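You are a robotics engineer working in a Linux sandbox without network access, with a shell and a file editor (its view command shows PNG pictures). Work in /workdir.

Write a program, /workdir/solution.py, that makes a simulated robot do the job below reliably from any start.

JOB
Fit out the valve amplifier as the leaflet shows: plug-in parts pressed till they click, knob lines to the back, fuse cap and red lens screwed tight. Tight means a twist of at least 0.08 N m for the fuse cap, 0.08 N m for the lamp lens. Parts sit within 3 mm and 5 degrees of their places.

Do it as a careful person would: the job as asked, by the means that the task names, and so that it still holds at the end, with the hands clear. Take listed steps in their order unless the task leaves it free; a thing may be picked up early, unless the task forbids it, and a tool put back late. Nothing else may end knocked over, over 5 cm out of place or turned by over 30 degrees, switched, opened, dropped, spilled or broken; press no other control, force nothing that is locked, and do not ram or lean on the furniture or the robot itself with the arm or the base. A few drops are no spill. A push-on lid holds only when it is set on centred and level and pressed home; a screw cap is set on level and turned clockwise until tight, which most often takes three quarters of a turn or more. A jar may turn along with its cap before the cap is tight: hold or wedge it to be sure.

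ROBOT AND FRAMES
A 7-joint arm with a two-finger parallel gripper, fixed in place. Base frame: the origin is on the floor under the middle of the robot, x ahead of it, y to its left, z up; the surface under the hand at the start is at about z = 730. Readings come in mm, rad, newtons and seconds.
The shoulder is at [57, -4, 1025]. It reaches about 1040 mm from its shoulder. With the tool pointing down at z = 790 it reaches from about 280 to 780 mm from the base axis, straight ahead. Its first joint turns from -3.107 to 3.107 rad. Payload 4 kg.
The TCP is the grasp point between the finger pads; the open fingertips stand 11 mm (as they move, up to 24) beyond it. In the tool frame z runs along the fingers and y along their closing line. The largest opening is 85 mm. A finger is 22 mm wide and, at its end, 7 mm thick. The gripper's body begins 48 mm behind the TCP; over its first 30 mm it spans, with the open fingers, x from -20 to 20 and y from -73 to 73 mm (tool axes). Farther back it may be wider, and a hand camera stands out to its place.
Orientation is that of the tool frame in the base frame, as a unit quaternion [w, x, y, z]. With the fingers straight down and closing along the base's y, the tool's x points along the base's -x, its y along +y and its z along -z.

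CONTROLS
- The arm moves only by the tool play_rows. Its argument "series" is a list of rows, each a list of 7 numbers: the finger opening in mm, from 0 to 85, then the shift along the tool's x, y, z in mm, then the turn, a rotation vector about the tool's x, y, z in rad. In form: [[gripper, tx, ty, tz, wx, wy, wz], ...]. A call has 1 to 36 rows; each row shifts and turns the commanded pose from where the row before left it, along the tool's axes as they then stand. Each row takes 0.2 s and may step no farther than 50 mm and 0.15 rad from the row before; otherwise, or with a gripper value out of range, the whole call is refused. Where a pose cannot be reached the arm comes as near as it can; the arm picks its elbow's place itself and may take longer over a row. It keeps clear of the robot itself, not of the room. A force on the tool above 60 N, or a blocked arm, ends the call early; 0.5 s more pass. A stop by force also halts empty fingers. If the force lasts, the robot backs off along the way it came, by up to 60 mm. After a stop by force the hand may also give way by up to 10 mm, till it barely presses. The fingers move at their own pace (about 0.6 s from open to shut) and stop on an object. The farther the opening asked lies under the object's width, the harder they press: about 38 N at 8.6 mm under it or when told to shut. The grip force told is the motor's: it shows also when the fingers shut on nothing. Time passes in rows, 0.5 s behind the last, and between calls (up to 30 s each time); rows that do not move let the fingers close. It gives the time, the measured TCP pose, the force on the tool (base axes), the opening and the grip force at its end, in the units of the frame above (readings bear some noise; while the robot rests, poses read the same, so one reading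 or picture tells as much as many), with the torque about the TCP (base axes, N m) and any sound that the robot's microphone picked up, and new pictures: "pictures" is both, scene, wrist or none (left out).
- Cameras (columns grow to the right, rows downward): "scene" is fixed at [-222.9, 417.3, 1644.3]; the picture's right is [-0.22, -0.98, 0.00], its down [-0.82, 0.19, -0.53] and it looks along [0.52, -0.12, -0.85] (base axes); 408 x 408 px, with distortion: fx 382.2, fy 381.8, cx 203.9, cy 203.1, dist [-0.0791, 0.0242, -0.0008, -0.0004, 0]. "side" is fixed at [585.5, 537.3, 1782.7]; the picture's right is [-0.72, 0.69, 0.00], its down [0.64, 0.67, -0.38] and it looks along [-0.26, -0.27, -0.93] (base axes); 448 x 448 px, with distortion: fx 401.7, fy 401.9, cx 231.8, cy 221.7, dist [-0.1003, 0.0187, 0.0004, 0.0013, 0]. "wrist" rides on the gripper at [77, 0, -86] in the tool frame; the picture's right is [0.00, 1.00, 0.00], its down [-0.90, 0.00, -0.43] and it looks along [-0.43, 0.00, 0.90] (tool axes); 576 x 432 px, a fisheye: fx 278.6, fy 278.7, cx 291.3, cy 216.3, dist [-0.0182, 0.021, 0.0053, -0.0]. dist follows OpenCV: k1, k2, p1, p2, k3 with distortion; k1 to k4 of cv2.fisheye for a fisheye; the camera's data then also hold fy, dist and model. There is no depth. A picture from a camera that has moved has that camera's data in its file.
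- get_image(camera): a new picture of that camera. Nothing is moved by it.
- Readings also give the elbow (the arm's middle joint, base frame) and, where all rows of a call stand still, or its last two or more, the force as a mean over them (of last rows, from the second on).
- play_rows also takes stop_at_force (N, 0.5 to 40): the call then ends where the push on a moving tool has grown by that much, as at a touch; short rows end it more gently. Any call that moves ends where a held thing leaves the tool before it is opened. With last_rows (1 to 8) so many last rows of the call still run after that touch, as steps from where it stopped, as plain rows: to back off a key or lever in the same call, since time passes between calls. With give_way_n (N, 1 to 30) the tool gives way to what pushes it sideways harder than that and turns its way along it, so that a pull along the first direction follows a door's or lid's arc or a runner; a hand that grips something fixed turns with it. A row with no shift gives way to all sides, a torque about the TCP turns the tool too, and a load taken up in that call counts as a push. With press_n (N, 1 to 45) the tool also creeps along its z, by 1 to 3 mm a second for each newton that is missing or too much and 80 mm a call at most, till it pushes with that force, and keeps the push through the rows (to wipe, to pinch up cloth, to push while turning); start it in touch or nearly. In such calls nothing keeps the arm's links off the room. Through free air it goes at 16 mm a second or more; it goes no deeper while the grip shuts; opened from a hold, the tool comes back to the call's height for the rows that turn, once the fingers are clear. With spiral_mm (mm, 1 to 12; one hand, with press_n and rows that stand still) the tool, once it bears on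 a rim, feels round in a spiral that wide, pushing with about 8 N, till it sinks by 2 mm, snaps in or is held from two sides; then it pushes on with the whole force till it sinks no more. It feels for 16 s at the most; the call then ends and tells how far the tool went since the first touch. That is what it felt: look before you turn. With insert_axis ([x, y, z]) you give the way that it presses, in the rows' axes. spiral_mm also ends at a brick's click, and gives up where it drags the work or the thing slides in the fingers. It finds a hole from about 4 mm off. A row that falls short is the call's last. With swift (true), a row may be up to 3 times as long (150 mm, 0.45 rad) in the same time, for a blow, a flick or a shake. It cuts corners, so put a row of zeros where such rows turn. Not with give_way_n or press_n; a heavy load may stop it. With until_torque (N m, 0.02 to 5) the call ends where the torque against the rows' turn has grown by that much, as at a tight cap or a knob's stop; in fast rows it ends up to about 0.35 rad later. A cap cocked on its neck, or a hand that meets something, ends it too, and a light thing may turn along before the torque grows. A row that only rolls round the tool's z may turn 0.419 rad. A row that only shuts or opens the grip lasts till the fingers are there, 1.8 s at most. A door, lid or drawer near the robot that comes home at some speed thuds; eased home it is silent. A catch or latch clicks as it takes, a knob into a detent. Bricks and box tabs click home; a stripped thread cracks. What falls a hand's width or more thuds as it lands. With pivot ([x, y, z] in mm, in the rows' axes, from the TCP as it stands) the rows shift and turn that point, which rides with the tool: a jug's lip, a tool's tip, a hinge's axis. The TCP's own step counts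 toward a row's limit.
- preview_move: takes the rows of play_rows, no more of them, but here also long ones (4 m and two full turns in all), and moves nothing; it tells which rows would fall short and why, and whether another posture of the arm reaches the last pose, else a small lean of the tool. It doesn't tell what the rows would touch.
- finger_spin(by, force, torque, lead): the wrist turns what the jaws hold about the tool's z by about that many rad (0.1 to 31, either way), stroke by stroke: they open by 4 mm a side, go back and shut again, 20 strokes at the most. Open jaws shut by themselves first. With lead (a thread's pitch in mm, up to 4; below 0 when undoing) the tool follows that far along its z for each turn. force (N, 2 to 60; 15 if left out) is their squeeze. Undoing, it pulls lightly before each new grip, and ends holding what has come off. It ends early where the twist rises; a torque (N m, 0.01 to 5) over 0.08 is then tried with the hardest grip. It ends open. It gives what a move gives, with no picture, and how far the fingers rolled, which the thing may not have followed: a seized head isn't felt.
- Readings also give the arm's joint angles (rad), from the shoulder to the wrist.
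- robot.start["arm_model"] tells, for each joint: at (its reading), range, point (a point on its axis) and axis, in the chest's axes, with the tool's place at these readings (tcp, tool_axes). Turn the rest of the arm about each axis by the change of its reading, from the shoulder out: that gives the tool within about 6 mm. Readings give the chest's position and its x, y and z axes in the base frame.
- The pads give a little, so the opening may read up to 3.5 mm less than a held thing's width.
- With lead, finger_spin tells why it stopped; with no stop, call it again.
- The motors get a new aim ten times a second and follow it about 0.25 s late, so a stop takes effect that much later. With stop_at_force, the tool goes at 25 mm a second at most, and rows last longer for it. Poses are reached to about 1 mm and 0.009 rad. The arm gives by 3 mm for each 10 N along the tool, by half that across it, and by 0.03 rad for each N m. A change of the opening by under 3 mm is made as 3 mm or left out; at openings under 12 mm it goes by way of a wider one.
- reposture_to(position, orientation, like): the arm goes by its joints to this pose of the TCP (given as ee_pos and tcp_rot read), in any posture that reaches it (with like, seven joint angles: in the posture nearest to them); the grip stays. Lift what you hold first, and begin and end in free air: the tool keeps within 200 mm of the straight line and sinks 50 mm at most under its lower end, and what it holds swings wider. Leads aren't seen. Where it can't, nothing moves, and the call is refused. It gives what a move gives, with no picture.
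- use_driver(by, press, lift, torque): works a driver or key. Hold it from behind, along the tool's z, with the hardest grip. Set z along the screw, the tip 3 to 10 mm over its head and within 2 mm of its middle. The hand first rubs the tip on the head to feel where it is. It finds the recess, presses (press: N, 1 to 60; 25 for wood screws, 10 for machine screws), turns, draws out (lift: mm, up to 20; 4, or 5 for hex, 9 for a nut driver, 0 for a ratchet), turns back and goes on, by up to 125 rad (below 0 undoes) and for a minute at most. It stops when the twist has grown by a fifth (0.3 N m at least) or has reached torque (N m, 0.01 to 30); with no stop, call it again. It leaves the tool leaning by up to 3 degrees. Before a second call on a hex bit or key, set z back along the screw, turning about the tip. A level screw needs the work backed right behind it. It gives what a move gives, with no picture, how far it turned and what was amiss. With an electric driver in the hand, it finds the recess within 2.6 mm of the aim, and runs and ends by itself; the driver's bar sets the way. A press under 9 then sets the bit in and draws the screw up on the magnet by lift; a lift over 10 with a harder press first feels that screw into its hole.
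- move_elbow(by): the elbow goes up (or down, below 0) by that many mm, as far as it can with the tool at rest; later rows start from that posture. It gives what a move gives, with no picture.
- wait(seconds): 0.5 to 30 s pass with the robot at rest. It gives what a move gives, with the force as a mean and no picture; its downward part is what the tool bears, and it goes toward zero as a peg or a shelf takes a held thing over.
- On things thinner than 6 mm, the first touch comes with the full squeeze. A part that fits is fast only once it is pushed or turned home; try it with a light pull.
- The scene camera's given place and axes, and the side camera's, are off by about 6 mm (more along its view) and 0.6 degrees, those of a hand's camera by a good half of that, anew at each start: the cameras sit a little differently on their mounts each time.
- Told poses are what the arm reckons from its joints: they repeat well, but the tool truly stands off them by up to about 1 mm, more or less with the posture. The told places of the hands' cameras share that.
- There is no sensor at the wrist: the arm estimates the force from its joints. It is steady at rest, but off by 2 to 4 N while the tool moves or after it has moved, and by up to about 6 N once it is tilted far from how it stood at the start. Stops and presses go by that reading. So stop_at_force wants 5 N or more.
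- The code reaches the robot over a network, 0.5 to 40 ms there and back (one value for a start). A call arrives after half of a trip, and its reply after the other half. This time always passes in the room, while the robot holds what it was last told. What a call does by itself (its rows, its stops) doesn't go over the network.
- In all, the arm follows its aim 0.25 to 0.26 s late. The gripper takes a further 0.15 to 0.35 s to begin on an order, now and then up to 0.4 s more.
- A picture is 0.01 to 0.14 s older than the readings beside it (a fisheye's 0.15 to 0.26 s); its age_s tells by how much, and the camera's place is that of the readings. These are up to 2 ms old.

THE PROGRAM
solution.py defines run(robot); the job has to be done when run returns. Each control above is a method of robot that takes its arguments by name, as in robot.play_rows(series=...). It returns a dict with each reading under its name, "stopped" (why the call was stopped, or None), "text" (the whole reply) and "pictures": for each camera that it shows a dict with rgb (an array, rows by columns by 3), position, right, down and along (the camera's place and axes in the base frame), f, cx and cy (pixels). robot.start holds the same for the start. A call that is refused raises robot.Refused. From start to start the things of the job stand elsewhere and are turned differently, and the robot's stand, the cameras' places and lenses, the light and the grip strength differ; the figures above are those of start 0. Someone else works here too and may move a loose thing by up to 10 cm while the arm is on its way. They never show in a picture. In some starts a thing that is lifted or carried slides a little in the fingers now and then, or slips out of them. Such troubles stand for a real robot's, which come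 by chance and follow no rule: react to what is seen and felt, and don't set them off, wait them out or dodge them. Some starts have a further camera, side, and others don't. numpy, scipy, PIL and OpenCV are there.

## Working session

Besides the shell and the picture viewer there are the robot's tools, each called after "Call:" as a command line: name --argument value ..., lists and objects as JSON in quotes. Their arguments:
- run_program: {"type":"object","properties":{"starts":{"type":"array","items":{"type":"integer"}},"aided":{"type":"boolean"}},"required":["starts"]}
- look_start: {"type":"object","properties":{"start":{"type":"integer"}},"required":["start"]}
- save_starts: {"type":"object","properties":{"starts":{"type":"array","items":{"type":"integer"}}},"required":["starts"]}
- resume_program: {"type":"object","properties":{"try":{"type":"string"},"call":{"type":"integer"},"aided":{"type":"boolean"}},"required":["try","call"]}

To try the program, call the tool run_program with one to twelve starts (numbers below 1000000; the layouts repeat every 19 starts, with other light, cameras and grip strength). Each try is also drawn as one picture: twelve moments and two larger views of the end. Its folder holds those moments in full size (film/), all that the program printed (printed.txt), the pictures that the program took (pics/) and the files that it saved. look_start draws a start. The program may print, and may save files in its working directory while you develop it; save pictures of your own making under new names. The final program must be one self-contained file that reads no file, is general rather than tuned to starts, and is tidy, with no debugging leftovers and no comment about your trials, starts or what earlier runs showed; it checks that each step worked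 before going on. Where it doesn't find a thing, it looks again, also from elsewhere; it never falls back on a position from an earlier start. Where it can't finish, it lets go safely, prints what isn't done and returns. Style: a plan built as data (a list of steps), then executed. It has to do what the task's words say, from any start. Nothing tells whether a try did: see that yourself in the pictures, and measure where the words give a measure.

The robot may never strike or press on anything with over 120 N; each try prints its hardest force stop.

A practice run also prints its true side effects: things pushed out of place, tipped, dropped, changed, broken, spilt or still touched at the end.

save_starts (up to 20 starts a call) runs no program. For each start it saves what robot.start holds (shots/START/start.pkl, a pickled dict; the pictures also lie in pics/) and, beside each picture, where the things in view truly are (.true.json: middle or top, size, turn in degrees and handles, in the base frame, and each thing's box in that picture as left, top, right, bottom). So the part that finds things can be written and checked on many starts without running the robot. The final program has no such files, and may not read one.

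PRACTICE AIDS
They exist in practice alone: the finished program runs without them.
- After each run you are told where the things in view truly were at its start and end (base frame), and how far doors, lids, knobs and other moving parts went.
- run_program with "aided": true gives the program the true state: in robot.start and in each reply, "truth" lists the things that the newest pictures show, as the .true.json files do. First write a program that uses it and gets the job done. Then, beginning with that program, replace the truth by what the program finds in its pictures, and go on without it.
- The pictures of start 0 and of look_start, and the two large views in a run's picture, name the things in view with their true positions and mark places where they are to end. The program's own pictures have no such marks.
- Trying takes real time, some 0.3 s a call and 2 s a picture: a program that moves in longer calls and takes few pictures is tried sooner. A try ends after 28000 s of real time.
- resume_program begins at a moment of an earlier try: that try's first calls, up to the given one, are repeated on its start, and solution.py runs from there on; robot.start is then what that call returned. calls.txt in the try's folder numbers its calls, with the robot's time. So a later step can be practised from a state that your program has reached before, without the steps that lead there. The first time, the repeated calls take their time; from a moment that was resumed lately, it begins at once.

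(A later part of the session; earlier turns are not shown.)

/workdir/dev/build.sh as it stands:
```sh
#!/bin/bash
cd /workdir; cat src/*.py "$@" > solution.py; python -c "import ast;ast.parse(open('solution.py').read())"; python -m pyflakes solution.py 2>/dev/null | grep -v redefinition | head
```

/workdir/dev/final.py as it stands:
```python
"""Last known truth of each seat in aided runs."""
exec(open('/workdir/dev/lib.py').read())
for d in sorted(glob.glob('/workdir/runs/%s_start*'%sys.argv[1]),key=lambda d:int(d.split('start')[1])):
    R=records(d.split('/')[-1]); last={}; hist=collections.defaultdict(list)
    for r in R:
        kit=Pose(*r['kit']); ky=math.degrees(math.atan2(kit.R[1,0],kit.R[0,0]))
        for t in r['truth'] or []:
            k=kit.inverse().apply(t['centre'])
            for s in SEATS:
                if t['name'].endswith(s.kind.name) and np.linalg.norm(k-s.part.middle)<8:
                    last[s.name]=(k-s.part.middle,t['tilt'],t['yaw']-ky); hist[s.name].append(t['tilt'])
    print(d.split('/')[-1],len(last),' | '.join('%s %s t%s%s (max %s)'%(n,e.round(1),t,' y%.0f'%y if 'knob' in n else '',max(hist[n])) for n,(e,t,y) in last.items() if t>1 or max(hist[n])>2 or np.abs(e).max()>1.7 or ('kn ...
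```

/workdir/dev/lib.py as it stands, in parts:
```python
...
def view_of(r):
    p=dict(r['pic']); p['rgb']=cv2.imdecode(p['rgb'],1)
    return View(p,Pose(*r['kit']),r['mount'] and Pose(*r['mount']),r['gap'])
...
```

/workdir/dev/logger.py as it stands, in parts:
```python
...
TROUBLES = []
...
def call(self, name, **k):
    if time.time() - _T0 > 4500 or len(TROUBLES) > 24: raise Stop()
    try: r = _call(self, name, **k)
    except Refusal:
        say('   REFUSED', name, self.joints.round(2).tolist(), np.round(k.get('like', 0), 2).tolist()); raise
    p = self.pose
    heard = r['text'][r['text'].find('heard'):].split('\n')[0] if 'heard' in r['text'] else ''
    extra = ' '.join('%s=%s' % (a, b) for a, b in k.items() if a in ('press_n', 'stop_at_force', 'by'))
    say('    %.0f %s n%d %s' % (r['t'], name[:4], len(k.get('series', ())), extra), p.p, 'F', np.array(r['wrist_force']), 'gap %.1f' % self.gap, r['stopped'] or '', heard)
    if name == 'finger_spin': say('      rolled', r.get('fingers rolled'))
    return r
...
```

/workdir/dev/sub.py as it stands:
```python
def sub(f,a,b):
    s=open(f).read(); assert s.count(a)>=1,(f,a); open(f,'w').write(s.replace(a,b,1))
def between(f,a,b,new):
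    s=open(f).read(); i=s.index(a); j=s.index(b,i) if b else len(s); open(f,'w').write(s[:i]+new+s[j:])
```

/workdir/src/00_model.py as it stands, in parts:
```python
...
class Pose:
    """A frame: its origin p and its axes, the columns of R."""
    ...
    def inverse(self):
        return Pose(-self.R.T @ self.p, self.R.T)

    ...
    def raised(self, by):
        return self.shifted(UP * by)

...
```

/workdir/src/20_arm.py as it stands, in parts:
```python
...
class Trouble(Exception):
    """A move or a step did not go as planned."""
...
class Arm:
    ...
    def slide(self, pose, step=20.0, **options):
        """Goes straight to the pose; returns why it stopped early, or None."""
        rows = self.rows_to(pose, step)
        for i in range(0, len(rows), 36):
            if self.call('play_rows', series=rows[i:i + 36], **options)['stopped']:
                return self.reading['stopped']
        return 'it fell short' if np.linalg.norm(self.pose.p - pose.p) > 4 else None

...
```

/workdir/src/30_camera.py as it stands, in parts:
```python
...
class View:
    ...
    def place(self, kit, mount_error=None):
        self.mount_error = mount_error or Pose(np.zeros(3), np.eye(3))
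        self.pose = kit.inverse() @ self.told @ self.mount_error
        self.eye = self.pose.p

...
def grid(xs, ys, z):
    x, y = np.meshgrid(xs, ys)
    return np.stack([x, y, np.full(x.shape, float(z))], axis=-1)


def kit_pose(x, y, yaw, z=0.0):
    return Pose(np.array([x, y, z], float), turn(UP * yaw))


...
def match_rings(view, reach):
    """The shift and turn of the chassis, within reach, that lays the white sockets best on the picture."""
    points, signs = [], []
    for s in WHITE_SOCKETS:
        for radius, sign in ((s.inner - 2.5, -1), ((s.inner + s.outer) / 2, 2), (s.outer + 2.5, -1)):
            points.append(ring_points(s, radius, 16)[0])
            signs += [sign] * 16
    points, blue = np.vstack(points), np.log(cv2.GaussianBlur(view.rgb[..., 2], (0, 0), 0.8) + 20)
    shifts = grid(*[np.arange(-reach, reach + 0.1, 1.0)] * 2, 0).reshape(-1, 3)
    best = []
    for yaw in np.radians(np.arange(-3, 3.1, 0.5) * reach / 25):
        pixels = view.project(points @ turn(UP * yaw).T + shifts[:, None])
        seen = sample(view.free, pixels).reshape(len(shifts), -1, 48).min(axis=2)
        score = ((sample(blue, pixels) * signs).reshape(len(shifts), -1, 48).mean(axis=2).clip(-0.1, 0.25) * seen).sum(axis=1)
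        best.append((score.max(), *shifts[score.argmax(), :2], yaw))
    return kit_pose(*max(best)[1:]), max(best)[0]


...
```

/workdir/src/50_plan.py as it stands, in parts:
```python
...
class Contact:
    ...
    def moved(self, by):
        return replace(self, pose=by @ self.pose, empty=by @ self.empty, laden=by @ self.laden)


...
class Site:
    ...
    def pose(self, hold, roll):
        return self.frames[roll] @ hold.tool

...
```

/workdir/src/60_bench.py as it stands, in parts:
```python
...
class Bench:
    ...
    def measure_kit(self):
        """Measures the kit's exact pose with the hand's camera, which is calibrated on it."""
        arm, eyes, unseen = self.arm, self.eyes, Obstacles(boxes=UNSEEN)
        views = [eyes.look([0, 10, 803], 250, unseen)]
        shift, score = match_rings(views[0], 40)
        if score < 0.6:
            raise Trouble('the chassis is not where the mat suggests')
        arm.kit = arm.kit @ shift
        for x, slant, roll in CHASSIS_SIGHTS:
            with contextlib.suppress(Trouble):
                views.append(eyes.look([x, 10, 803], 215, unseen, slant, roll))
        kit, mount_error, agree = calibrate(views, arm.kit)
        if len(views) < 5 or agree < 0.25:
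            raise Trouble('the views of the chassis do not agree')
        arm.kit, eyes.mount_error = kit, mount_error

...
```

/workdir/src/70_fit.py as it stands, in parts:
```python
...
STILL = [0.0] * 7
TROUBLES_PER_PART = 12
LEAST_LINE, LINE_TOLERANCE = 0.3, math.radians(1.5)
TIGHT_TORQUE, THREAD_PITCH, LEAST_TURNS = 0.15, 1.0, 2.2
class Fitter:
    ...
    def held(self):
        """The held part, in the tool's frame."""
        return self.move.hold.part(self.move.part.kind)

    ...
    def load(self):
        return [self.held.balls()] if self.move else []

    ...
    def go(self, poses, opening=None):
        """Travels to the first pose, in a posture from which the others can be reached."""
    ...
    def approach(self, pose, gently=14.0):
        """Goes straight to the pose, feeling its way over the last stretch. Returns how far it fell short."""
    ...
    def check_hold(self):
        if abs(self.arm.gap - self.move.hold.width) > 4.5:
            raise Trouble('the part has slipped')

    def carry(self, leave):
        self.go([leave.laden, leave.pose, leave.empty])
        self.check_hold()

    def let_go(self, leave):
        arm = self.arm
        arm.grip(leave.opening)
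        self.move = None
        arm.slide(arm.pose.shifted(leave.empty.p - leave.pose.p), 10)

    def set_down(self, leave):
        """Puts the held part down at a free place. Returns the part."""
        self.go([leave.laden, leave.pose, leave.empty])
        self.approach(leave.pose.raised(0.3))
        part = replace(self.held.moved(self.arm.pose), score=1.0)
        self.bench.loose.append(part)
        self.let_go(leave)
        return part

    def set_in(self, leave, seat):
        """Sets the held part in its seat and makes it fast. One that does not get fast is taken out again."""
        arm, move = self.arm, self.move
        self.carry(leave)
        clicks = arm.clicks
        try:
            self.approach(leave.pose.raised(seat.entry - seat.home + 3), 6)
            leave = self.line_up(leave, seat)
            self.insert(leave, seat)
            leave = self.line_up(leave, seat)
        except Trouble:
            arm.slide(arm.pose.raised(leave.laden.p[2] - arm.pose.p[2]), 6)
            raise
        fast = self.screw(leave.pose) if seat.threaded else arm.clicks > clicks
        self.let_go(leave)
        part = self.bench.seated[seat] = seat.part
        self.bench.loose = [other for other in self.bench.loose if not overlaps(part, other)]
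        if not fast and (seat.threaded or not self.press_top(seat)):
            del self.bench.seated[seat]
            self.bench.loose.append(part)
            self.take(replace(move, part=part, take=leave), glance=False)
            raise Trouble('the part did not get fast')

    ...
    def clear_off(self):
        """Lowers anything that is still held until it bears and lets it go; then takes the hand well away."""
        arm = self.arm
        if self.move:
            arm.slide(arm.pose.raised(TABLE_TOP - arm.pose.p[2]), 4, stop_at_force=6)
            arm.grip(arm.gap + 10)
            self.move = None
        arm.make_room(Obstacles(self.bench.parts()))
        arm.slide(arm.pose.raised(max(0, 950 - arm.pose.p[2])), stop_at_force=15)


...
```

Call:
save_starts --starts '[75,2021,2022,2023,2024,2025,2026,2027,2028,2029,2030,2031,2032,2033,2034,2035,2036,2037,2038,2039]'

```text
shots/75: start.pkl, pics/000_scene.true.json, pics/000_wrist.true.json, pics/000_side.true.json
shots/2021: start.pkl, pics/000_scene.true.json, pics/000_wrist.true.json, pics/000_side.true.json
shots/2022: start.pkl, pics/000_scene.true.json, pics/000_wrist.true.json, pics/000_side.true.json
shots/2023: start.pkl, pics/000_scene.true.json, pics/000_wrist.true.json, pics/000_side.true.json
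shots/2024: start.pkl, pics/000_scene.true.json, pics/000_wrist.true.json, pics/000_side.true.json
shots/2025: start.pkl, pics/000_scene.true.json, pics/000_wrist.true.json, pics/000_side.true.json
shots/2026: start.pkl, pics/000_scene.true.json, pics/000_wrist.true.json, pics/000_side.true.json
shots/2027: start.pkl, pics/000_scene.true.json, pics/000_wrist.true.json, pics/000_side.true.json
shots/2028: start.pkl, pics/000_scene.true.json, pics/000_wrist.true.json, pics/000_side.true.json
shots/2029: start.pkl, pics/000_scene.true.json, pics/000_wrist.true.json, pics/000_side.true.json
shots/2030: start.pkl, pics/000_scene.true.json, pics/000_wrist.true.json, pics/000_side.true.json
shots/2031: start.pkl, pics/000_scene.true.json, pics/000_wrist.true.json, pics/000_side.true.json
shots/2032: start.pkl, pics/000_scene.true.json, pics/000_wrist.true.json, pics/000_side.true.json
shots/2033: start.pkl, pics/000_scene.true.json, pics/000_wrist.true.json, pics/000_side.true.json
shots/2034: start.pkl, pics/000_scene.true.json, pics/000_wrist.true.json, pics/000_side.true.json
shots/2035: start.pkl, pics/000_scene.true.json, pics/000_wrist.true.json, pics/000_side.true.json
shots/2036: start.pkl, pics/000_scene.true.json, pics/000_wrist.true.json, pics/000_side.true.json
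shots/2037: start.pkl, pics/000_scene.true.json, pics/000_wrist.true.json, pics/000_side.true.json
shots/2038: start.pkl, pics/000_scene.true.json, pics/000_wrist.true.json, pics/000_side.true.json
shots/2039: start.pkl, pics/000_scene.true.json, pics/000_wrist.true.json, pics/000_side.true.json
```

```bash
cd /workdir && export OMP_NUM_THREADS=1 && python dev/tstart.py 75 $(seq 2021 2039); python - <<'E'
import pickle,numpy as np
for n in [*range(2001,2040),75]:
    st=pickle.load(open(f'/workdir/shots/{n}/start.pkl','rb')); q=np.array(st['joint angles'])
    if q[1]<0 or abs(q[2])>1.3 or q[3]<0.5 or q[5]<0: print(n,q.round(1),np.round(st['ee_pos']),np.round(st['chest position']))
print({tuple(np.round(pickle.load(open(f'/workdir/shots/{n}/start.pkl','rb'))['chest position'],0)) for n in range(2001,2040)})
for n in (2009,2028,14): print(n,np.round(pickle.load(open(f'/workdir/shots/{n}/start.pkl','rb'))['pictures']['scene']['position']))
E
```

```text
75 L18 err [ 0.9  4.6 -0.2] fit 0.83 q [ 1.7  0.4 -0.   1.4  0.   1.4  1.5] z 1041 mast -2 ok 1
2029 L15 err [  8.  -26.9  -0.4] fit 0.78 q [ 0.8  0.3 -0.   1.5  0.   1.4  2.3] z 1072 mast 100 ok 1
20 starts; max err [17.65 26.9   1.15]
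2004 [ 2.1 -0.8  1.4  1.6  0.8  1.7  2.5] [ 458.  -49. 1054.] [   0.    0. 1025.]
2016 [-2.4 -0.7 -1.3  1.6 -0.7  1.7 -2.1] [ 418.  -60. 1080.] [   0.   -0. 1025.]
2028 [-2.4 -0.7 -1.4  1.6 -0.7  1.7 -2.2] [ 448.  -60. 1056.] [  -0.    0. 1025.]
2030 [-0.8  0.6 -1.6  1.4  0.6  1.7  2.5] [ 460.    7. 1093.] [   0.   -0. 1025.]
2032 [ 2.2 -0.8  1.4  1.7  0.8  1.6  2.4] [ 457.  -18. 1036.] [   0.    0. 1025.]
2036 [-0.8  0.7 -1.6  1.5  0.7  1.7  2.5] [ 460.    4. 1086.] [  -0.    0. 1025.]
{(np.float64(0.0), np.float64(0.0), np.float64(1025.0))}
2009 [ 571. -824. 1886.]
2028 [-371.  417. 1492.]
14 [ 738. -720. 1962.]
```

Call:
save_starts --starts '[2040,2041,2042,2043,2044,2045,2046,2047,2048,2049,2050,2051,2052,2053,2054,2055,2056,2057,2058,2059]'

```text
shots/2040: start.pkl, pics/000_scene.true.json, pics/000_wrist.true.json, pics/000_side.true.json
shots/2041: start.pkl, pics/000_scene.true.json, pics/000_wrist.true.json, pics/000_side.true.json
shots/2042: start.pkl, pics/000_scene.true.json, pics/000_wrist.true.json, pics/000_side.true.json
shots/2043: start.pkl, pics/000_scene.true.json, pics/000_wrist.true.json, pics/000_side.true.json
shots/2044: start.pkl, pics/000_scene.true.json, pics/000_wrist.true.json, pics/000_side.true.json
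shots/2045: start.pkl, pics/000_scene.true.json, pics/000_wrist.true.json, pics/000_side.true.json
shots/2046: start.pkl, pics/000_scene.true.json, pics/000_wrist.true.json, pics/000_side.true.json
shots/2047: start.pkl, pics/000_scene.true.json, pics/000_wrist.true.json, pics/000_side.true.json
shots/2048: start.pkl, pics/000_scene.true.json, pics/000_wrist.true.json, pics/000_side.true.json
shots/2049: start.pkl, pics/000_scene.true.json, pics/000_wrist.true.json, pics/000_side.true.json
shots/2050: start.pkl, pics/000_scene.true.json, pics/000_wrist.true.json, pics/000_side.true.json
shots/2051: start.pkl, pics/000_scene.true.json, pics/000_wrist.true.json, pics/000_side.true.json
shots/2052: start.pkl, pics/000_scene.true.json, pics/000_wrist.true.json, pics/000_side.true.json
shots/2053: start.pkl, pics/000_scene.true.json, pics/000_wrist.true.json, pics/000_side.true.json
shots/2054: start.pkl, pics/000_scene.true.json, pics/000_wrist.true.json, pics/000_side.true.json
shots/2055: start.pkl, pics/000_scene.true.json, pics/000_wrist.true.json, pics/000_side.true.json
shots/2056: start.pkl, pics/000_scene.true.json, pics/000_wrist.true.json, pics/000_side.true.json
shots/2057: start.pkl, pics/000_scene.true.json, pics/000_wrist.true.json, pics/000_side.true.json
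shots/2058: start.pkl, pics/000_scene.true.json, pics/000_wrist.true.json, pics/000_side.true.json
shots/2059: start.pkl, pics/000_scene.true.json, pics/000_wrist.true.json, pics/000_side.true.json
```

```bash
cd /workdir && export OMP_NUM_THREADS=1 && python dev/tstart.py $(seq 2040 2059); python - <<'E'
exec(open('dev/sub.py').read())
sub('src/30_camera.py',"    shifts = grid(*[np.arange(-reach, reach + 0.1, 1.0)] * 2, 0).reshape(-1, 3)\n    best = []\n    for yaw in np.radians(np.arange(-3, 3.1, 0.5) * reach / 25):",
"    shifts = grid(*[np.arange(-reach, reach + 0.1, max(1.0, reach / 45))] * 2, 0).reshape(-1, 3)\n    best = []\n    for yaw in np.radians(np.linspace(-1, 1, 11) * min(4, reach / 8)):")
sub('src/60_bench.py',"match_rings(views[0], 40)","match_rings(views[0], 65)")
E
cat > dev/tring.py <<'E'
exec(open('/workdir/dev/lib.py').read())
for d in sorted(glob.glob('/workdir/runs/02[0-9]_start*/pics.pkl')):
    with open(d,'rb') as f:
        R=[pickle.load(f) for _ in range(10)]
    true=Pose(*R[-1]['kit']); v=view_of(R[0]); out=[]
    for off in ((0,0,0),(50,-30,0.03),(-45,50,-0.02)):
        k=true@kit_pose(*off); v.place(k); t=time.time(); s,sc=match_rings(v,65); e=true.inverse()@k@s
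        out.append('%s %.1f sc %.2f'%(e.p[:2].round(0),math.degrees(math.atan2(e.R[1,0],e.R[0,0])),sc))
    print(d.split('/')[3],out,'%.1fs'%(time.time()-t))
E
python dev/tring.py
```

```text
2043 L10 err [ 2.4 15.8 -0.1] fit 0.86 q [ 1.6  0.4 -0.   1.4  0.   1.3  1.5] z 1039 mast 9 ok 1
2047 L14 err [25.4  8.4 -0.1] fit 0.84 q [-0.   0.3 -0.7  1.4  0.2  1.5  2.5] z 1095 mast 174 ok 1
2049 L16 err [25.6  1.   0.3] fit 0.83 q [1.  0.3 0.  1.4 0.  1.5 2.2] z 1087 mast 87 ok 1
2057 L5 err [ 9.8 25.5 -0.4] fit 0.90 q [ 1.2  0.3 -0.   1.5  0.   1.3  1.9] z 1043 mast 64 ok 1
20 starts; max err [25.56 25.54  1.12]
020_start0 ['[1. 6.] 0.0 sc 1.16', '[1. 5.] 0.1 sc 1.17', '[2. 6.] 0.5 sc 1.15'] 1.8s
020_start1 ['[-1. -1.] 0.0 sc 1.11', '[-1. -1.] 0.1 sc 1.11', '[-1. -1.] -0.3 sc 1.10'] 1.8s
020_start11 ['[-3. -1.] -0.8 sc 1.15', '[-3. -1.] -0.7 sc 1.15', '[-3. -1.] -0.3 sc 1.16'] 1.8s
020_start4 ['[-4. -1.] -0.8 sc 1.26', '[-4. -1.] -0.7 sc 1.26', '[-4. -1.] -0.3 sc 1.27'] 1.7s
022_start0 ['[1. 4.] 0.0 sc 1.15', '[1. 5.] 0.1 sc 1.16', '[2. 6.] 0.5 sc 1.14'] 1.9s
022_start1 ['[-1. -1.] 0.0 sc 1.13', '[-1. -1.] 0.1 sc 1.13', '[-1. -1.] -0.3 sc 1.13'] 1.8s
022_start12 ['[-0.  3.] -0.0 sc 1.01', '[-0.  3.] 0.1 sc 1.03', '[-1.  3.] -0.3 sc 1.00'] 1.8s
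022_start4 ['[-4. -1.] -0.8 sc 1.25', '[-4. -1.] -0.7 sc 1.25', '[-4. -1.] -0.3 sc 1.26'] 1.8s
023_start59 ['[1. 3.] -0.0 sc 1.10', '[1. 2.] 0.1 sc 1.10', '[2. 3.] 0.5 sc 1.11'] 1.8s
023_start60 ['[1. 1.] -0.0 sc 1.14', '[1. 0.] -0.7 sc 1.14', '[2. 1.] -0.3 sc 1.13'] 1.7s
023_start72 ['[ 1. -0.] 0.0 sc 1.09', '[1. 0.] 0.1 sc 1.09', '[ 0. -0.] -0.3 sc 1.11'] 1.8s
```

```bash
cd /workdir && dev/build.sh dev/logger.py; sed -i "s/^    R=records(d.split/    if not os.path.exists(d+'\/pics.pkl'): continue\n    R=records(d.split/" dev/final.py
```

```text
(no output)
```

Call:
run_program --starts '[75,2004,2028,2030]' --aided true

```text
start 75: the program ran to its end; ended at 1778 s after 881 calls; force stops 0; side effects: none; picture: runs/027_start75/film.png
truly, at the start (base frame, mm): small valve middle [332.0, 653.0, 752.0], turned -158.0 degrees; valve shield middle [559.0, 191.0, 774.0], turned -45.0 degrees; small valve middle [216.0, 360.0, 752.0], turned 112.0 degrees; valve shield middle [597.0, 152.0, 774.0], turned -45.0 degrees; small valve middle [228.0, 700.0, 754.0], turned -22.0 degrees; valve shield middle [473.0, 15.0, 756.0], turned -162.0 degrees; power valve middle [82.0, 670.0, 746.0], turned -30.0 degrees; power valve middle [159.0, 584.0, 790.0], turned -70.0 degrees; rectifier valve middle [240.0, 605.0, 799.0], turned -45.0 degrees; smoothing capacitor middle [601.0, 228.0, 760.0], turned 66.0 degrees; smoothing capacitor middle [767.0, 204.0, 759.0], turned -135.0 degrees; pilot lamp middle [281.0, 290.0, 748.0], turned -146.0 degrees; fuse cap middle [632.0, 60.0, 753.0], turned -50.0 degrees; lamp lens middle [543.0, 20.0, 757.0], turned -45.0 degrees; control knob middle [464.0, 99.0, 751.0], turned -20.0 degrees; control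 knob middle [518.0, 51.0, 751.0], turned -142.0 degrees
truly, at the end (base frame, mm): small valve middle [310.0, 449.0, 823.0], turned 134.0 degrees; valve shield middle [346.0, 414.0, 826.0], turned 135.0 degrees; small valve middle [346.0, 414.0, 823.0], turned -90.0 degrees; valve shield middle [381.0, 379.0, 826.0], turned 28.0 degrees; small valve middle [381.0, 378.0, 823.0], turned -136.0 degrees; valve shield middle [310.0, 449.0, 826.0], turned 173.0 degrees; power valve middle [423.0, 336.0, 841.0], turned 118.0 degrees; power valve middle [463.0, 296.0, 841.0], turned -175.0 degrees; rectifier valve middle [483.0, 362.0, 849.0], turned -45.0 degrees; smoothing capacitor middle [443.0, 401.0, 820.0], turned -102.0 degrees; smoothing capacitor middle [406.0, 438.0, 821.0], turned 99.0 degrees; pilot lamp middle [444.0, 216.0, 808.0], turned -16.0 degrees; fuse cap middle [488.0, 251.0, 818.0], turned -33.0 degrees; lamp lens middle [444.0, 216.0, 813.0], turned 78.0 degrees; control knob middle [408.0, 264.0, 805.0], turned -45.0 degrees; control knob middle [266.0, 405.0, 805.0], turned -45.0 degrees
troubles 1

start 2004: the program ran to its end; ended at 1796 s after 892 calls; force stops 0; side effects: none; picture: runs/027_start2004/film.png
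truly, at the start (base frame, mm): fuse middle [210.0, 486.0, 758.0], turned -45.0 degrees; small valve middle [202.0, 624.0, 741.0], turned -74.0 degrees; valve shield middle [685.0, 190.0, 756.0], turned 162.0 degrees; small valve middle [374.0, 305.0, 752.0], turned -85.0 degrees; valve shield middle [739.0, 152.0, 774.0], turned -45.0 degrees; small valve middle [448.0, 260.0, 752.0], turned -22.0 degrees; valve shield middle [621.0, 7.0, 756.0], turned 1.0 degrees; power valve middle [300.0, 583.0, 790.0], turned -45.0 degrees; power valve middle [360.0, 523.0, 790.0], turned -45.0 degrees; rectifier valve middle [444.0, 663.0, 762.0], turned 97.0 degrees; smoothing capacitor middle [735.0, 248.0, 760.0], turned 45.0 degrees; smoothing capacitor middle [901.0, 0.0, 748.0], turned -68.0 degrees; pilot lamp middle [162.0, 555.0, 736.0], turned -68.0 degrees; fuse cap middle [757.0, 63.0, 753.0], turned 106.0 degrees; lamp lens middle [698.0, -1.0, 754.0], turned -126.0 degrees; control knob middle [605.0, 99.0, 751.0], turned -20.0 degrees
truly, at the end (base frame, mm): small valve middle [523.0, 379.0, 823.0], turned 117.0 degrees; valve shield middle [452.0, 449.0, 826.0], turned 161.0 degrees; small valve middle [487.0, 414.0, 823.0], turned -90.0 degrees; valve shield middle [523.0, 379.0, 826.0], turned -90.0 degrees; small valve middle [452.0, 449.0, 823.0], turned 137.0 degrees; valve shield middle [487.0, 414.0, 826.0], turned -143.0 degrees; power valve middle [565.0, 336.0, 841.0], turned 76.0 degrees; power valve middle [605.0, 297.0, 840.0], turned 90.0 degrees; rectifier valve middle [625.0, 362.0, 849.0], turned -108.0 degrees; smoothing capacitor middle [548.0, 438.0, 820.0], turned -84.0 degrees; smoothing capacitor middle [585.0, 401.0, 821.0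], turned 23.0 degrees; pilot lamp middle [586.0, 216.0, 808.0], turned 104.0 degrees; fuse cap middle [630.0, 251.0, 818.0], turned 122.0 degrees; lamp lens middle [586.0, 216.0, 813.0], turned -134.0 degrees; control knob middle [443.0, 370.0, 805.0], turned -45.0 degrees; control knob middle [479.0, 335.0, 805.0], turned -45.0 degrees
troubles 1

start 2028: the program ran to its end; ended at 1771 s after 908 calls; force stops 0; side effects: none; picture: runs/027_start2028/film.png
truly, at the start (base frame, mm): fuse middle [210.0, 415.0, 758.0], turned -45.0 degrees; small valve middle [422.0, 562.0, 752.0], turned -157.0 degrees; valve shield middle [691.0, 128.0, 756.0], turned -83.0 degrees; small valve middle [419.0, 149.0, 752.0], turned -168.0 degrees; valve shield middle [739.0, 82.0, 774.0], turned -45.0 degrees; small valve middle [446.0, 182.0, 752.0], turned -129.0 degrees; valve shield middle [635.0, -84.0, 756.0], turned 168.0 degrees; power valve middle [300.0, 513.0, 790.0], turned -45.0 degrees; power valve middle [264.0, 625.0, 746.0], turned 125.0 degrees; rectifier valve middle [382.0, 535.0, 799.0], turned -45.0 degrees; smoothing capacitor middle [729.0, 187.0, 760.0], turned -80.0 degrees; smoothing capacitor middle [1026.0, 90.0, 748.0], turned -2.0 degrees; pilot lamp middle [165.0, 456.0, 742.0], turned -2.0 degrees; fuse cap middle [732.0, -3.0, 753.0], turned -45.0 degrees; lamp lens middle [703.0, -81.0, 754.0], turned 105.0 degrees; control knob middle [605.0, 29.0, 751.0], turned -20.0 degrees
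truly, at the end (base frame, mm): small valve middle [523.0, 308.0, 823.0], turned -134.0 degrees; valve shield middle [452.0, 378.0, 826.0], turned 157.0 degrees; small valve middle [451.0, 379.0, 823.0], turned 140.0 degrees; valve shield middle [523.0, 308.0, 826.0], turned -89.0 degrees; small valve middle [487.0, 343.0, 823.0], turned -110.0 degrees; valve shield middle [487.0, 343.0, 826.0], turned -128.0 degrees; power valve middle [605.0, 226.0, 841.0], turned 105.0 degrees; power valve middle [565.0, 265.0, 841.0], turned 81.0 degrees; rectifier valve middle [624.0, 291.0, 849.0], turned -89.0 degrees; smoothing capacitor middle [548.0, 367.0, 821.0], turned -101.0 degrees; smoothing capacitor middle [585.0, 330.0, 821.0], turned -159.0 degrees; fuse cap middle [630.0, 181.0, 818.0], turned -29.0 degrees; lamp lens middle [586.0, 145.0, 813.0], turned -22.0 degrees; control knob middle [443.0, 299.0, 805.0], turned -44.0 degrees; control knob middle [549.0, 193.0, 805.0], turned -47.0 degrees; control knob middle [408.0, 335.0, 805.0], turned -45.0 degrees
troubles 2

start 2030: the program ran to its end; ended at 1799 s after 865 calls; force stops 0; side effects: none; picture: runs/027_start2030/film.png
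truly, at the start (base frame, mm): fuse middle [104.0, 450.0, 758.0], turned -45.0 degrees; small valve middle [241.0, 268.0, 753.0], turned 11.0 degrees; valve shield middle [594.0, 156.0, 774.0], turned -45.0 degrees; small valve middle [320.0, 601.0, 752.0], turned 24.0 degrees; valve shield middle [672.0, 149.0, 756.0], turned -145.0 degrees; small valve middle [107.0, 365.0, 752.0], turned 80.0 degrees; valve shield middle [657.0, -157.0, 744.0], turned -45.0 degrees; power valve middle [75.0, 685.0, 746.0], turned 133.0 degrees; power valve middle [254.0, 488.0, 790.0], turned -45.0 degrees; rectifier valve middle [290.0, 657.0, 762.0], turned 54.0 degrees; smoothing capacitor middle [698.0, 199.0, 760.0], turned -112.0 degrees; smoothing capacitor middle [896.0, 64.0, 748.0], turned -39.0 degrees; pilot lamp middle [336.0, 159.0, 748.0], turned -94.0 degrees; fuse cap middle [713.0, 23.0, 741.0], turned 48.0 degrees; lamp lens middle [578.0, -15.0, 757.0], turned -45.0 degrees; control knob middle [499.0, 64.0, 751.0], turned -20.0 degrees
truly, at the end (base frame, mm): small valve middle [381.0, 378.0, 823.0], turned -121.0 degrees; valve shield middle [416.0, 343.0, 826.0], turned 29.0 degrees; small valve middle [345.0, 414.0, 823.0], turned 99.0 degrees; valve shield middle [346.0, 414.0, 826.0], turned 156.0 degrees; small valve middle [416.0, 343.0, 823.0], turned -159.0 degrees; valve shield middle [381.0, 379.0, 826.0], turned 131.0 degrees; power valve middle [458.0, 301.0, 841.0], turned 78.0 degrees; power valve middle [498.0, 261.0, 841.0], turned 105.0 degrees; rectifier valve middle [518.0, 326.0, 849.0], turned -30.0 degrees; smoothing capacitor middle [478.0, 366.0, 821.0], turned -101.0 degrees; smoothing capacitor middle [442.0, 402.0, 821.0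], turned 89.0 degrees; fuse cap middle [524.0, 216.0, 818.0], turned 117.0 degrees; lamp lens middle [480.0, 181.0, 813.0], turned 76.0 degrees; control knob middle [337.0, 335.0, 805.0], turned -45.0 degrees; control knob middle [302.0, 370.0, 805.0], turned -45.0 degrees; control knob middle [408.0, 264.0, 805.0], turned -45.0 degrees
troubles 1
```

```bash
cd /workdir && export OMP_NUM_THREADS=1; python dev/summ.py 024; python dev/final.py 024
```

```text
(no output)
```

```bash
cd /workdir && export OMP_NUM_THREADS=1; python dev/summ.py 027; python dev/final.py 027; sed -n '/== lamp lens/,/== fuse cap/p' runs/027_start75/log.txt | grep -v "repo n0" | cut -c1-200 | tail -22
```

```text
027_start75 | capacitor 1: the part is no longer where it was | capacitor 2: HOLD [-0.0, -0.2, -1.4] t0/4.2 | END real 852 cpu 88
027_start2004 | shield 3: the part seems to have been moved | END real 909 cpu 78
027_start2028 | capacitor 1: the arm stopped on its way: None | rectifier: HOLD [1.6, -0.5, 1.0] t0/4.3 | shield 3: the part seems to have been moved | END real 864 cpu 88
027_start2030 | capacitor 2: HOLD [-0.9, 0.1, -1.0] t0/4.3 | small 3: SEATED [0.8, -1.5, 0.7] t4 | shield 3: the part seems to have been moved | END real 896 cpu 85
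027_start75 17 
027_start2004 17 
027_start2028 18 small valve 1 [-2.2 -0.   0.9] t1 (max 1) | fuse [-1.7 -0.9  0.4] t0 (max 2) | fuse cap [-1.7 -0.9  0.4] t0 (max 0) | control knob 1 [-1.9  0.5  0.4] t0 y-0 (max 0) | control knob 5 [-1.8 -1.3  0.4] t0 y-2 (max 0)
027_start2030 18 small valve 3 [ 0.8 -0.1  0.7] t1 (max 4)
    1254 fing n0 by=1.3 [132.2 -68.5 824.3] F [0.9 0.2 2.7] gap 34.3  
      rolled 1.292
    1256 play n11  [132.3 -68.2 824.3] F [-0.3 -1.2  2.3] gap 34.3  
    1264 fing n0 by=1.3 [132.2 -68.5 824.2] F [ 0.9 -0.1  0.9] gap 34.3  
      rolled 1.292
    1266 play n11  [133.2 -68.7 824.6] F [-0.9  0.9  1.1] gap 34.3  
    1273 fing n0 by=1.3 [132.3 -68.3 824.6] F [ 0.5 -0.4  1.4] gap 34.9  
      rolled 1.292
    1276 play n11  [132.7 -68.4 823.8] F [ 0.8 -0.2  0.8] gap 34.9  
    1283 fing n0 by=1.3 [132.1 -68.7 823.4] F [ 0.9 -1.   1.2] gap 34.3  
      rolled 1.292
    1286 play n11  [132.3 -68.8 823.7] F [ 0.5 -0.3  2.1] gap 34.3  
    1298 fing n0 by=1.3 [132.3 -68.1 823.9] F [ 0.1 -2.5  1.3] gap 34.9 the twist at the wrist rose to the torque asked for 
      rolled 0.367
    1300 play n6  [131.9 -68.7 823.9] F [0.6 1.6 2.7] gap 34.9  
    1312 fing n0 by=1.3 [132.3 -68.4 824.4] F [ 0.2 -0.6  2.1] gap 34.3 the twist at the wrist rose to the torque asked for 
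      rolled 0.035
  SCREW True
    1313 play n1  [132.3 -68.3 824.4] F [ 0.2 -0.6  2.2] gap 34.3  
    1314 play n5  [132.1 -68.  866.7] F [ 0.7 -2.6  1.1] gap 34.3  
  SEATED lamp lens (array([-0. , -0.7,  0.1]), 0, 78.0)
== fuse cap real 628 cpu 78
```

```bash
cd /workdir && grep -h KIT runs/027_start2028/log.txt runs/019_start14/log.txt runs/023_start59/log.txt; grep -B7 -A5 "arm stopped" runs/027_start2028/log.txt | cut -c1-170; for s in 2004 2028 2030; do grep -E -B12 -A22 "seems to have" runs/027_start$s/log.txt | grep -E "INSPECT|TROUBLE|AROUND|MOVE" | cut -c1-150; echo; done;  grep -E -B22 -A32 "no longer" runs/027_start75/log.txt | grep -E "INSPECT|TROUBLE|AROUND|MOVE|capac" | cut -c1-150
```

```text
KIT [542.2 286.   -0.4] -44.69
KIT [539.9 286.7  -0. ] -44.78
KIT [540.9 286.   -0. ] -45.05
    138 play n3 stop_at_force=12 [478.2 196.9 766.9] F [0.9 2.7 0.4] gap 73.2  
    139 play n4 stop_at_force=10 [479.4 194.8 753.2] F [ 1.9  2.3 -0.3] gap 73.2  
    140 play n1 stop_at_force=10 [478.2 196.5 752.2] F [ 0.2  2.4 -0.1] gap 73.2  
    142 play n1  [478.1 196.3 752.6] F [-0.1  1.2  0.7] gap 54.9  
    143 play n3  [478.4 195.5 776.5] F [ 2.2  0.8 -1.6] gap 54.9  
  HOLD true-believed (tool) [-0.6 -0.7 -1.1] tilt 89 / 89.9
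    144 repo n0  [477.4 194.5 934. ] F [-2.2  0.6  8.3] gap 54.9  
  TROUBLE in set_down the arm stopped on its way: None
    146 play n4  [476.8 192.6 911. ] F [1.6 2.2 1.4] gap 54.9  
    148 repo n0  [ 418.4  146.1 1020.4] F [ 1.   1.8 -1.6] gap 54.9  
    152 repo n0  [ 90.9  50.8 973.2] F [-0.3  0.1 -0.3] gap 54.9  
    156 repo n0  [-237.9  -83.3  925.3] F [-1.4  0.8  0.4] gap 54.9  
    158 repo n0  [-251.8  -71.6  805.9] F [-1.4  2.  -1.2] gap 54.9  
  INSPECT valve shield [285.6  -5.8 774. ] az 0 tilt 0.0 sc 1.04 | true (array([-0.4, -0.5,  0.5]), 0)
  MOVE (48, 1) cost 3.4 open 46 36 held at [-8.8  0.   9.7] to valve shield [-28.   2. 826.] az 0 tilt 0.0 sc 0.00 hand az -90
  TROUBLE in check_place the part seems to have been moved
  INSPECT valve shield [285.4  -5.  774. ] az 0 tilt 0.0 sc 0.88 | true (array([-0.2, -1.2,  0.5]), 0)
  MOVE (48, 1) cost 3.4 open 46 36 held at [-8.8  0.   9.7] to valve shield [-28.   2. 826.] az 0 tilt 0.0 sc 0.00 hand az -90

  INSPECT valve shield [285.7  -6.6 774. ] az 0 tilt 0.0 sc 1.02 | true (array([-2.3,  0. ,  0.4]), 0)
  MOVE (48, 1) cost 3.4 open 46 36 held at [-8.8  0.   9.7] to valve shield [-28.   2. 826.] az 0 tilt 0.0 sc 0.00 hand az -90
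  TROUBLE in check_place the part seems to have been moved
  INSPECT valve shield [285.5  -6.7 774. ] az 0 tilt 0.0 sc 0.93 | true (array([-2.1,  0.1,  0.4]), 0)
  MOVE (48, 1) cost 3.4 open 46 36 held at [-8.8  0.   9.7] to valve shield [-28.   2. 826.] az 0 tilt 0.0 sc 0.00 hand az -90

  INSPECT valve shield [230.1  -5.4 774. ] az 0 tilt 0.0 sc 1.07 | true (array([0.8, 0.8, 0.2]), 0)
  MOVE (30, 1) cost 3.5 open 46 36 held at [-3.6  0.  16.7] to valve shield [-28.   2. 826.] az 0 tilt 0.0 sc 0.00 hand az 180
  TROUBLE in check_place the part seems to have been moved
  INSPECT valve shield [229.9  -4.6 774. ] az 0 tilt 0.0 sc 0.98 | true (array([1. , 0. , 0.2]), 0)
  MOVE (30, 1) cost 3.5 open 46 36 held at [-3.6  0.  16.7] to valve shield [-28.   2. 826.] az 0 tilt 0.0 sc 0.00 hand az 180

== capacitor 1 real 88 cpu 32
  INSPECT NONE at [368.2 151.6 759.5] | true (array([-66.2, -40.9,   0.6]), 90)
  AROUND capacitor [232.6  51.1 759.5] az -160 tilt 90.0 sc 1.03
  AROUND capacitor [301.4 110.3 759.5] az -138 tilt 90.0 sc 1.25
  TROUBLE in choose the part is no longer where it was
  INSPECT capacitor [301.6 110.7 759.5] az -140 tilt 90.0 sc 1.23 | true (array([0.3, 0. , 0.6]), 90)
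  MOVE (55, 1) cost 3.5 open 53 53 held at [ 1.3  0.  15.3] to capacitor [-52.   62.  820.5] az 0 tilt 0.0 sc 0.00 hand az -45
  SEATED capacitor 1 (array([ 0.3, -0.3,  0.6]), 0, 99.0)
== capacitor 2 real 128 cpu 36
```

```bash
cd /workdir && grep -H "INSPECT NONE" runs/*/log.txt | cut -c1-150 | awk -F: '!s[$1]++' ; grep -H "left the tool" runs/*/log.txt | cut -c1-110
```

```text
runs/016_start8/log.txt:  INSPECT NONE at [175.   22.9 753. ] | true (array([ 55.9, -52.7,  68.2]), 0)
runs/019_start10/log.txt:  INSPECT NONE at [335.8 144.8 759.5] | true (array([-57.8,  78.4,   0.8]), 90)
runs/020_start1/log.txt:  INSPECT NONE at [-450.2 -120.9  740.6] | true (array([-1.6, -0.4,  0.7]), 90)
runs/022_start1/log.txt:  INSPECT NONE at [-307.3  143.2  758. ] | true (array([14. , 63.6,  0.4]), 92)
runs/027_start75/log.txt:  INSPECT NONE at [368.2 151.6 759.5] | true (array([-66.2, -40.9,   0.6]), 90)
runs/016_start3/log.txt:    1079 play n10 press_n=14 [113.8 -90.4 819.2] F [2.8 0.  1.1] gap 0.0 stopped in ro
runs/016_start3/log.txt:      TEXT stopped in row 10: the held thing left the tool; the commanded pose is now 
runs/019_start14/log.txt:    1137 repo n0  [-405.  -148.7  806.2] F [-1.1 -0.9 -0.4] gap 0.0 the held thing le
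runs/019_start14/log.txt:  TROUBLE in set_down the arm stopped on its way: the held thing left the tool; the c
runs/023_start60/log.txt:    618 repo n0  [180.8  49.1 947.8] F [1.7 1.4 0.5] gap 0.0 the held thing left the 
runs/023_start60/log.txt:  TROUBLE in set_in the arm stopped on its way: the held thing left the tool; the com
runs/023_start72/log.txt:    248 repo n0  [230.5  59.7 880.8] F [2.5 1.2 1. ] gap 0.0 the held thing left the 
runs/023_start72/log.txt:  TROUBLE in set_in the arm stopped on its way: the held thing left the tool; the com
```

```bash
cd /workdir && export OMP_NUM_THREADS=1 && python - <<'E'
exec(open('dev/sub.py').read())
F='src/70_fit.py'
between(F,"    def carry(self, leave):","    def let_go","")
sub(F,"        self.carry(leave)\n","        self.go([leave.laden, leave.pose, leave.empty])\n        self.check_hold()\n")
between(F,"    def set_down(self, leave):","    def set_in",'''    def set_down(self, leave):
        """Puts the held part down at a free place. Returns the part."""
        self.go([leave.laden, leave.pose, leave.empty])
        if self.approach(leave.pose.raised(0.3)) > 9:
            self.bench.loose.append(self.held.moved(leave.pose))  # stands for what is in the way
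            self.arm.slide(leave.laden, 10)
            raise Trouble('that place is not free')
        part = replace(self.held.moved(self.arm.pose), score=1.0)
        self.bench.loose.append(part)
        self.let_go(leave)
        return part

''')
sub(F,"TROUBLES_PER_PART = 12","TROUBLES_PER_PART = 20")
sub(F,"max(0, 950 - arm.pose.p[2])","max(0, PARKING_HEIGHT - arm.pose.p[2])")
sub(F,"LEAST_LINE, LINE","PARKING_HEIGHT = 1020.0\nLEAST_LINE, LINE")
sub('dev/logger.py',"len(TROUBLES) > 24","len(TROUBLES) > 40")
E
dev/build.sh dev/logger.py
```

```text
(no output)
```

Call:
run_program --starts '[2001,2002,2003,2008]' --aided true

```text
start 2001: the program ran to its end; ended at 1926 s after 1051 calls; force stops 0; side effects: none; picture: runs/028_start2001/film.png
truly, at the start (base frame, mm): fuse middle [174.0, 450.0, 758.0], turned -45.0 degrees; small valve middle [271.0, 358.0, 752.0], turned 127.0 degrees; valve shield middle [657.0, 207.0, 756.0], turned 139.0 degrees; small valve middle [321.0, 269.0, 752.0], turned 153.0 degrees; valve shield middle [709.0, 138.0, 756.0], turned 148.0 degrees; small valve middle [367.0, 282.0, 752.0], turned 52.0 degrees; valve shield middle [611.0, -46.0, 756.0], turned -174.0 degrees; power valve middle [425.0, 598.0, 758.0], turned 22.0 degrees; power valve middle [378.0, 648.0, 758.0], turned -18.0 degrees; rectifier valve middle [346.0, 570.0, 799.0], turned -45.0 degrees; smoothing capacitor middle [783.0, 190.0, 760.0], turned -139.0 degrees; smoothing capacitor middle [793.0, 77.0, 759.0], turned -143.0 degrees; pilot lamp middle [216.0, 346.0, 748.0], turned 161.0 degrees; fuse cap middle [726.0, 22.0, 753.0], turned 90.0 degrees; lamp lens middle [649.0, -15.0, 757.0], turned -45.0 degrees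; control knob middle [570.0, 64.0, 751.0], turned -20.0 degrees
truly, at the end (base frame, mm): small valve middle [416.0, 414.0, 823.0], turned 135.0 degrees; valve shield middle [416.0, 414.0, 826.0], turned 142.0 degrees; small valve middle [488.0, 344.0, 823.0], turned -135.0 degrees; valve shield middle [487.0, 343.0, 826.0], turned -124.0 degrees; small valve middle [452.0, 379.0, 823.0], turned -140.0 degrees; valve shield middle [452.0, 379.0, 826.0], turned -128.0 degrees; power valve middle [569.0, 261.0, 841.0], turned 167.0 degrees; power valve middle [530.0, 301.0, 841.0], turned -175.0 degrees; rectifier valve middle [588.0, 326.0, 849.0], turned -60.0 degrees; smoothing capacitor middle [513.0, 403.0, 821.0], turned -99.0 degrees; smoothing capacitor middle [549.0, 366.0, 821.0], turned -86.0 degrees; pilot lamp middle [551.0, 180.0, 809.0], turned 164.0 degrees; fuse cap middle [726.0, 22.0, 753.0], turned 90.0 degrees; lamp lens middle [649.0, -15.0, 757.0], turned -45.0 degrees; control knob middle [570.0, 64.0, 751.0], turned -20.0 degrees; control knob middle [610.0, 24.0, 751.0], turned -85.0 degrees
Stopped at fitting pilot lamp: no such part was seen. Not done: fitting pilot lamp, fitting fuse, fitting lamp lens, fitting fuse cap, fitting control knob 1, fitting control knob 2, fitting control knob 3, fitting control knob 4, fitting control knob 5.
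troubles 20

start 2002: the program ran to its end; ended at 1740 s after 841 calls; force stops 0; side effects: none; picture: runs/028_start2002/film.png
truly, at the start (base frame, mm): fuse middle [492.0, 295.0, 758.0], turned -90.0 degrees; small valve middle [447.0, 277.0, 753.0], turned 157.0 degrees; valve shield middle [503.0, -122.0, 756.0], turned 164.0 degrees; small valve middle [501.0, 93.0, 752.0], turned -36.0 degrees; valve shield middle [697.0, -243.0, 756.0], turned -53.0 degrees; small valve middle [780.0, 261.0, 752.0], turned -122.0 degrees; valve shield middle [622.0, -349.0, 756.0], turned -106.0 degrees; power valve middle [678.0, 420.0, 746.0], turned -108.0 degrees; power valve middle [625.0, 215.0, 790.0], turned -90.0 degrees; rectifier valve middle [698.0, 258.0, 799.0], turned -90.0 degrees; smoothing capacitor middle [758.0, -332.0, 760.0], turned 116.0 degrees; smoothing capacitor middle [597.0, -456.0, 748.0], turned 20.0 degrees; pilot lamp middle [508.0, 141.0, 748.0], turned 177.0 degrees; fuse cap middle [565.0, -370.0, 753.0], turned -90.0 degrees; lamp lens middle [498.0, -370.0, 757.0], turned -90.0 degrees; control knob middle [498.0, -258.0, 751.0], turned -65.0 degrees
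truly, at the end (base frame, mm): small valve middle [637.0, 98.0, 823.0], turned 116.0 degrees; valve shield middle [637.0, 98.0, 826.0], turned 118.0 degrees; small valve middle [637.0, 48.0, 823.0], turned -136.0 degrees; valve shield middle [637.0, -2.0, 826.0], turned 173.0 degrees; small valve middle [637.0, -2.0, 823.0], turned 164.0 degrees; valve shield middle [637.0, 48.0, 826.0], turned -158.0 degrees; power valve middle [637.0, -118.0, 841.0], turned -4.0 degrees; power valve middle [637.0, -62.0, 840.0], turned -60.0 degrees; rectifier valve middle [696.0, -86.0, 849.0], turned -30.0 degrees; smoothing capacitor middle [697.0, 22.0, 820.0], turned -124.0 degrees; smoothing capacitor middle [697.0, -30.0, 820.0], turned -119.0 degrees; pilot lamp middle [567.0, -162.0, 808.0], turned -48.0 degrees; fuse cap middle [623.0, -168.0, 818.0], turned -75.0 degrees; lamp lens middle [567.0, -162.0, 813.0], turned 31.0 degrees; control knob middle [575.0, -52.0, 805.0], turned -90.0 degrees; control knob middle [575.0, -2.0, 805.0], turned -90.0 degrees
troubles 0

start 2003: the program ran to its end; ended at 1715 s after 813 calls; force stops 0; side effects: none; picture: runs/028_start2003/film.png
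truly, at the start (base frame, mm): fuse middle [175.0, 380.0, 758.0], turned -45.0 degrees; small valve middle [280.0, 259.0, 752.0], turned -129.0 degrees; valve shield middle [762.0, 162.0, 756.0], turned 170.0 degrees; small valve middle [119.0, 373.0, 752.0], turned -143.0 degrees; valve shield middle [801.0, 119.0, 756.0], turned 160.0 degrees; small valve middle [216.0, 543.0, 740.0], turned 112.0 degrees; valve shield middle [521.0, -38.0, 756.0], turned -155.0 degrees; power valve middle [293.0, 714.0, 746.0], turned 103.0 degrees; power valve middle [403.0, 544.0, 758.0], turned -106.0 degrees; rectifier valve middle [346.0, 499.0, 799.0], turned -45.0 degrees; smoothing capacitor middle [729.0, 99.0, 760.0], turned -127.0 degrees; smoothing capacitor middle [818.0, 34.0, 759.0], turned 165.0 degrees; pilot lamp middle [215.0, 261.0, 748.0], turned -124.0 degrees; fuse cap middle [697.0, -39.0, 753.0], turned -45.0 degrees; lamp lens middle [649.0, -86.0, 757.0], turned -45.0 degrees; control knob middle [570.0, -7.0, 751.0], turned -20.0 degrees
truly, at the end (base frame, mm): small valve middle [416.0, 343.0, 823.0], turned 134.0 degrees; valve shield middle [487.0, 273.0, 826.0], turned -129.0 degrees; small valve middle [452.0, 308.0, 823.0], turned -29.0 degrees; valve shield middle [416.0, 343.0, 826.0], turned 152.0 degrees; small valve middle [487.0, 272.0, 823.0], turned 1.0 degrees; valve shield middle [452.0, 308.0, 826.0], turned -111.0 degrees; power valve middle [530.0, 230.0, 841.0], turned 4.0 degrees; power valve middle [569.0, 190.0, 841.0], turned -105.0 degrees; rectifier valve middle [588.0, 255.0, 849.0], turned -75.0 degrees; smoothing capacitor middle [513.0, 332.0, 821.0], turned -102.0 degrees; smoothing capacitor middle [549.0,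 295.0, 821.0], turned -64.0 degrees; fuse cap middle [595.0, 145.0, 818.0], turned -28.0 degrees; lamp lens middle [551.0, 110.0, 813.0], turned 55.0 degrees; control knob middle [443.0, 229.0, 805.0], turned -43.0 degrees; control knob middle [408.0, 264.0, 805.0], turned -46.0 degrees; control knob middle [514.0, 158.0, 805.0], turned -44.0 degrees
troubles 2

start 2008: the program ran to its end; ended at 1821 s after 903 calls; force stops 0; side effects: none; picture: runs/028_start2008/film.png
truly, at the start (base frame, mm): fuse middle [210.0, 415.0, 758.0], turned -45.0 degrees; small valve middle [218.0, 353.0, 752.0], turned -124.0 degrees; valve shield middle [731.0, 136.0, 756.0], turned 170.0 degrees; small valve middle [457.0, 206.0, 752.0], turned 41.0 degrees; valve shield middle [563.0, 68.0, 756.0], turned -123.0 degrees; small valve middle [168.0, 405.0, 752.0], turned 39.0 degrees; valve shield middle [732.0, -89.0, 751.0], turned -111.0 degrees; power valve middle [300.0, 513.0, 790.0], turned -45.0 degrees; power valve middle [256.0, 698.0, 746.0], turned 115.0 degrees; rectifier valve middle [418.0, 584.0, 762.0], turned 70.0 degrees; smoothing capacitor middle [766.0, 178.0, 760.0], turned -163.0 degrees; smoothing capacitor middle [874.0, 165.0, 760.0], turned 64.0 degrees; pilot lamp middle [361.0, 260.0, 748.0], turned -149.0 degrees; fuse cap middle [732.0, -3.0, 753.0], turned -45.0 degrees; lamp lens middle [682.0, -80.0, 753.0], turned 20.0 degrees; control knob middle [605.0, 29.0, 751.0], turned -20.0 degrees
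truly, at the end (base frame, mm): valve shield middle [452.0, 379.0, 826.0], turned 172.0 degrees; small valve middle [522.0, 308.0, 823.0], turned -178.0 degrees; valve shield middle [487.0, 343.0, 826.0], turned -115.0 degrees; small valve middle [486.0, 343.0, 824.0], turned -89.0 degrees; valve shield middle [522.0, 308.0, 826.0], turned -59.0 degrees; power valve middle [605.0, 226.0, 840.0], turned 106.0 degrees; power valve middle [565.0, 266.0, 841.0], turned -159.0 degrees; rectifier valve middle [624.0, 291.0, 849.0], turned -141.0 degrees; smoothing capacitor middle [585.0, 331.0, 821.0], turned -118.0 degrees; smoothing capacitor middle [548.0, 367.0, 821.0], turned -89.0 degrees; fuse cap middle [630.0, 181.0, 818.0], turned -28.0 degrees; lamp lens middle [586.0, 145.0, 813.0], turned -109.0 degrees; control knob middle [514.0, 229.0, 805.0], turned -45.0 degrees; control knob middle [479.0, 264.0, 805.0], turned -45.0 degrees; control knob middle [443.0, 299.0, 805.0], turned -44.0 degrees; control knob middle [408.0, 335.0, 805.0], turned -44.0 degrees
troubles 1
```

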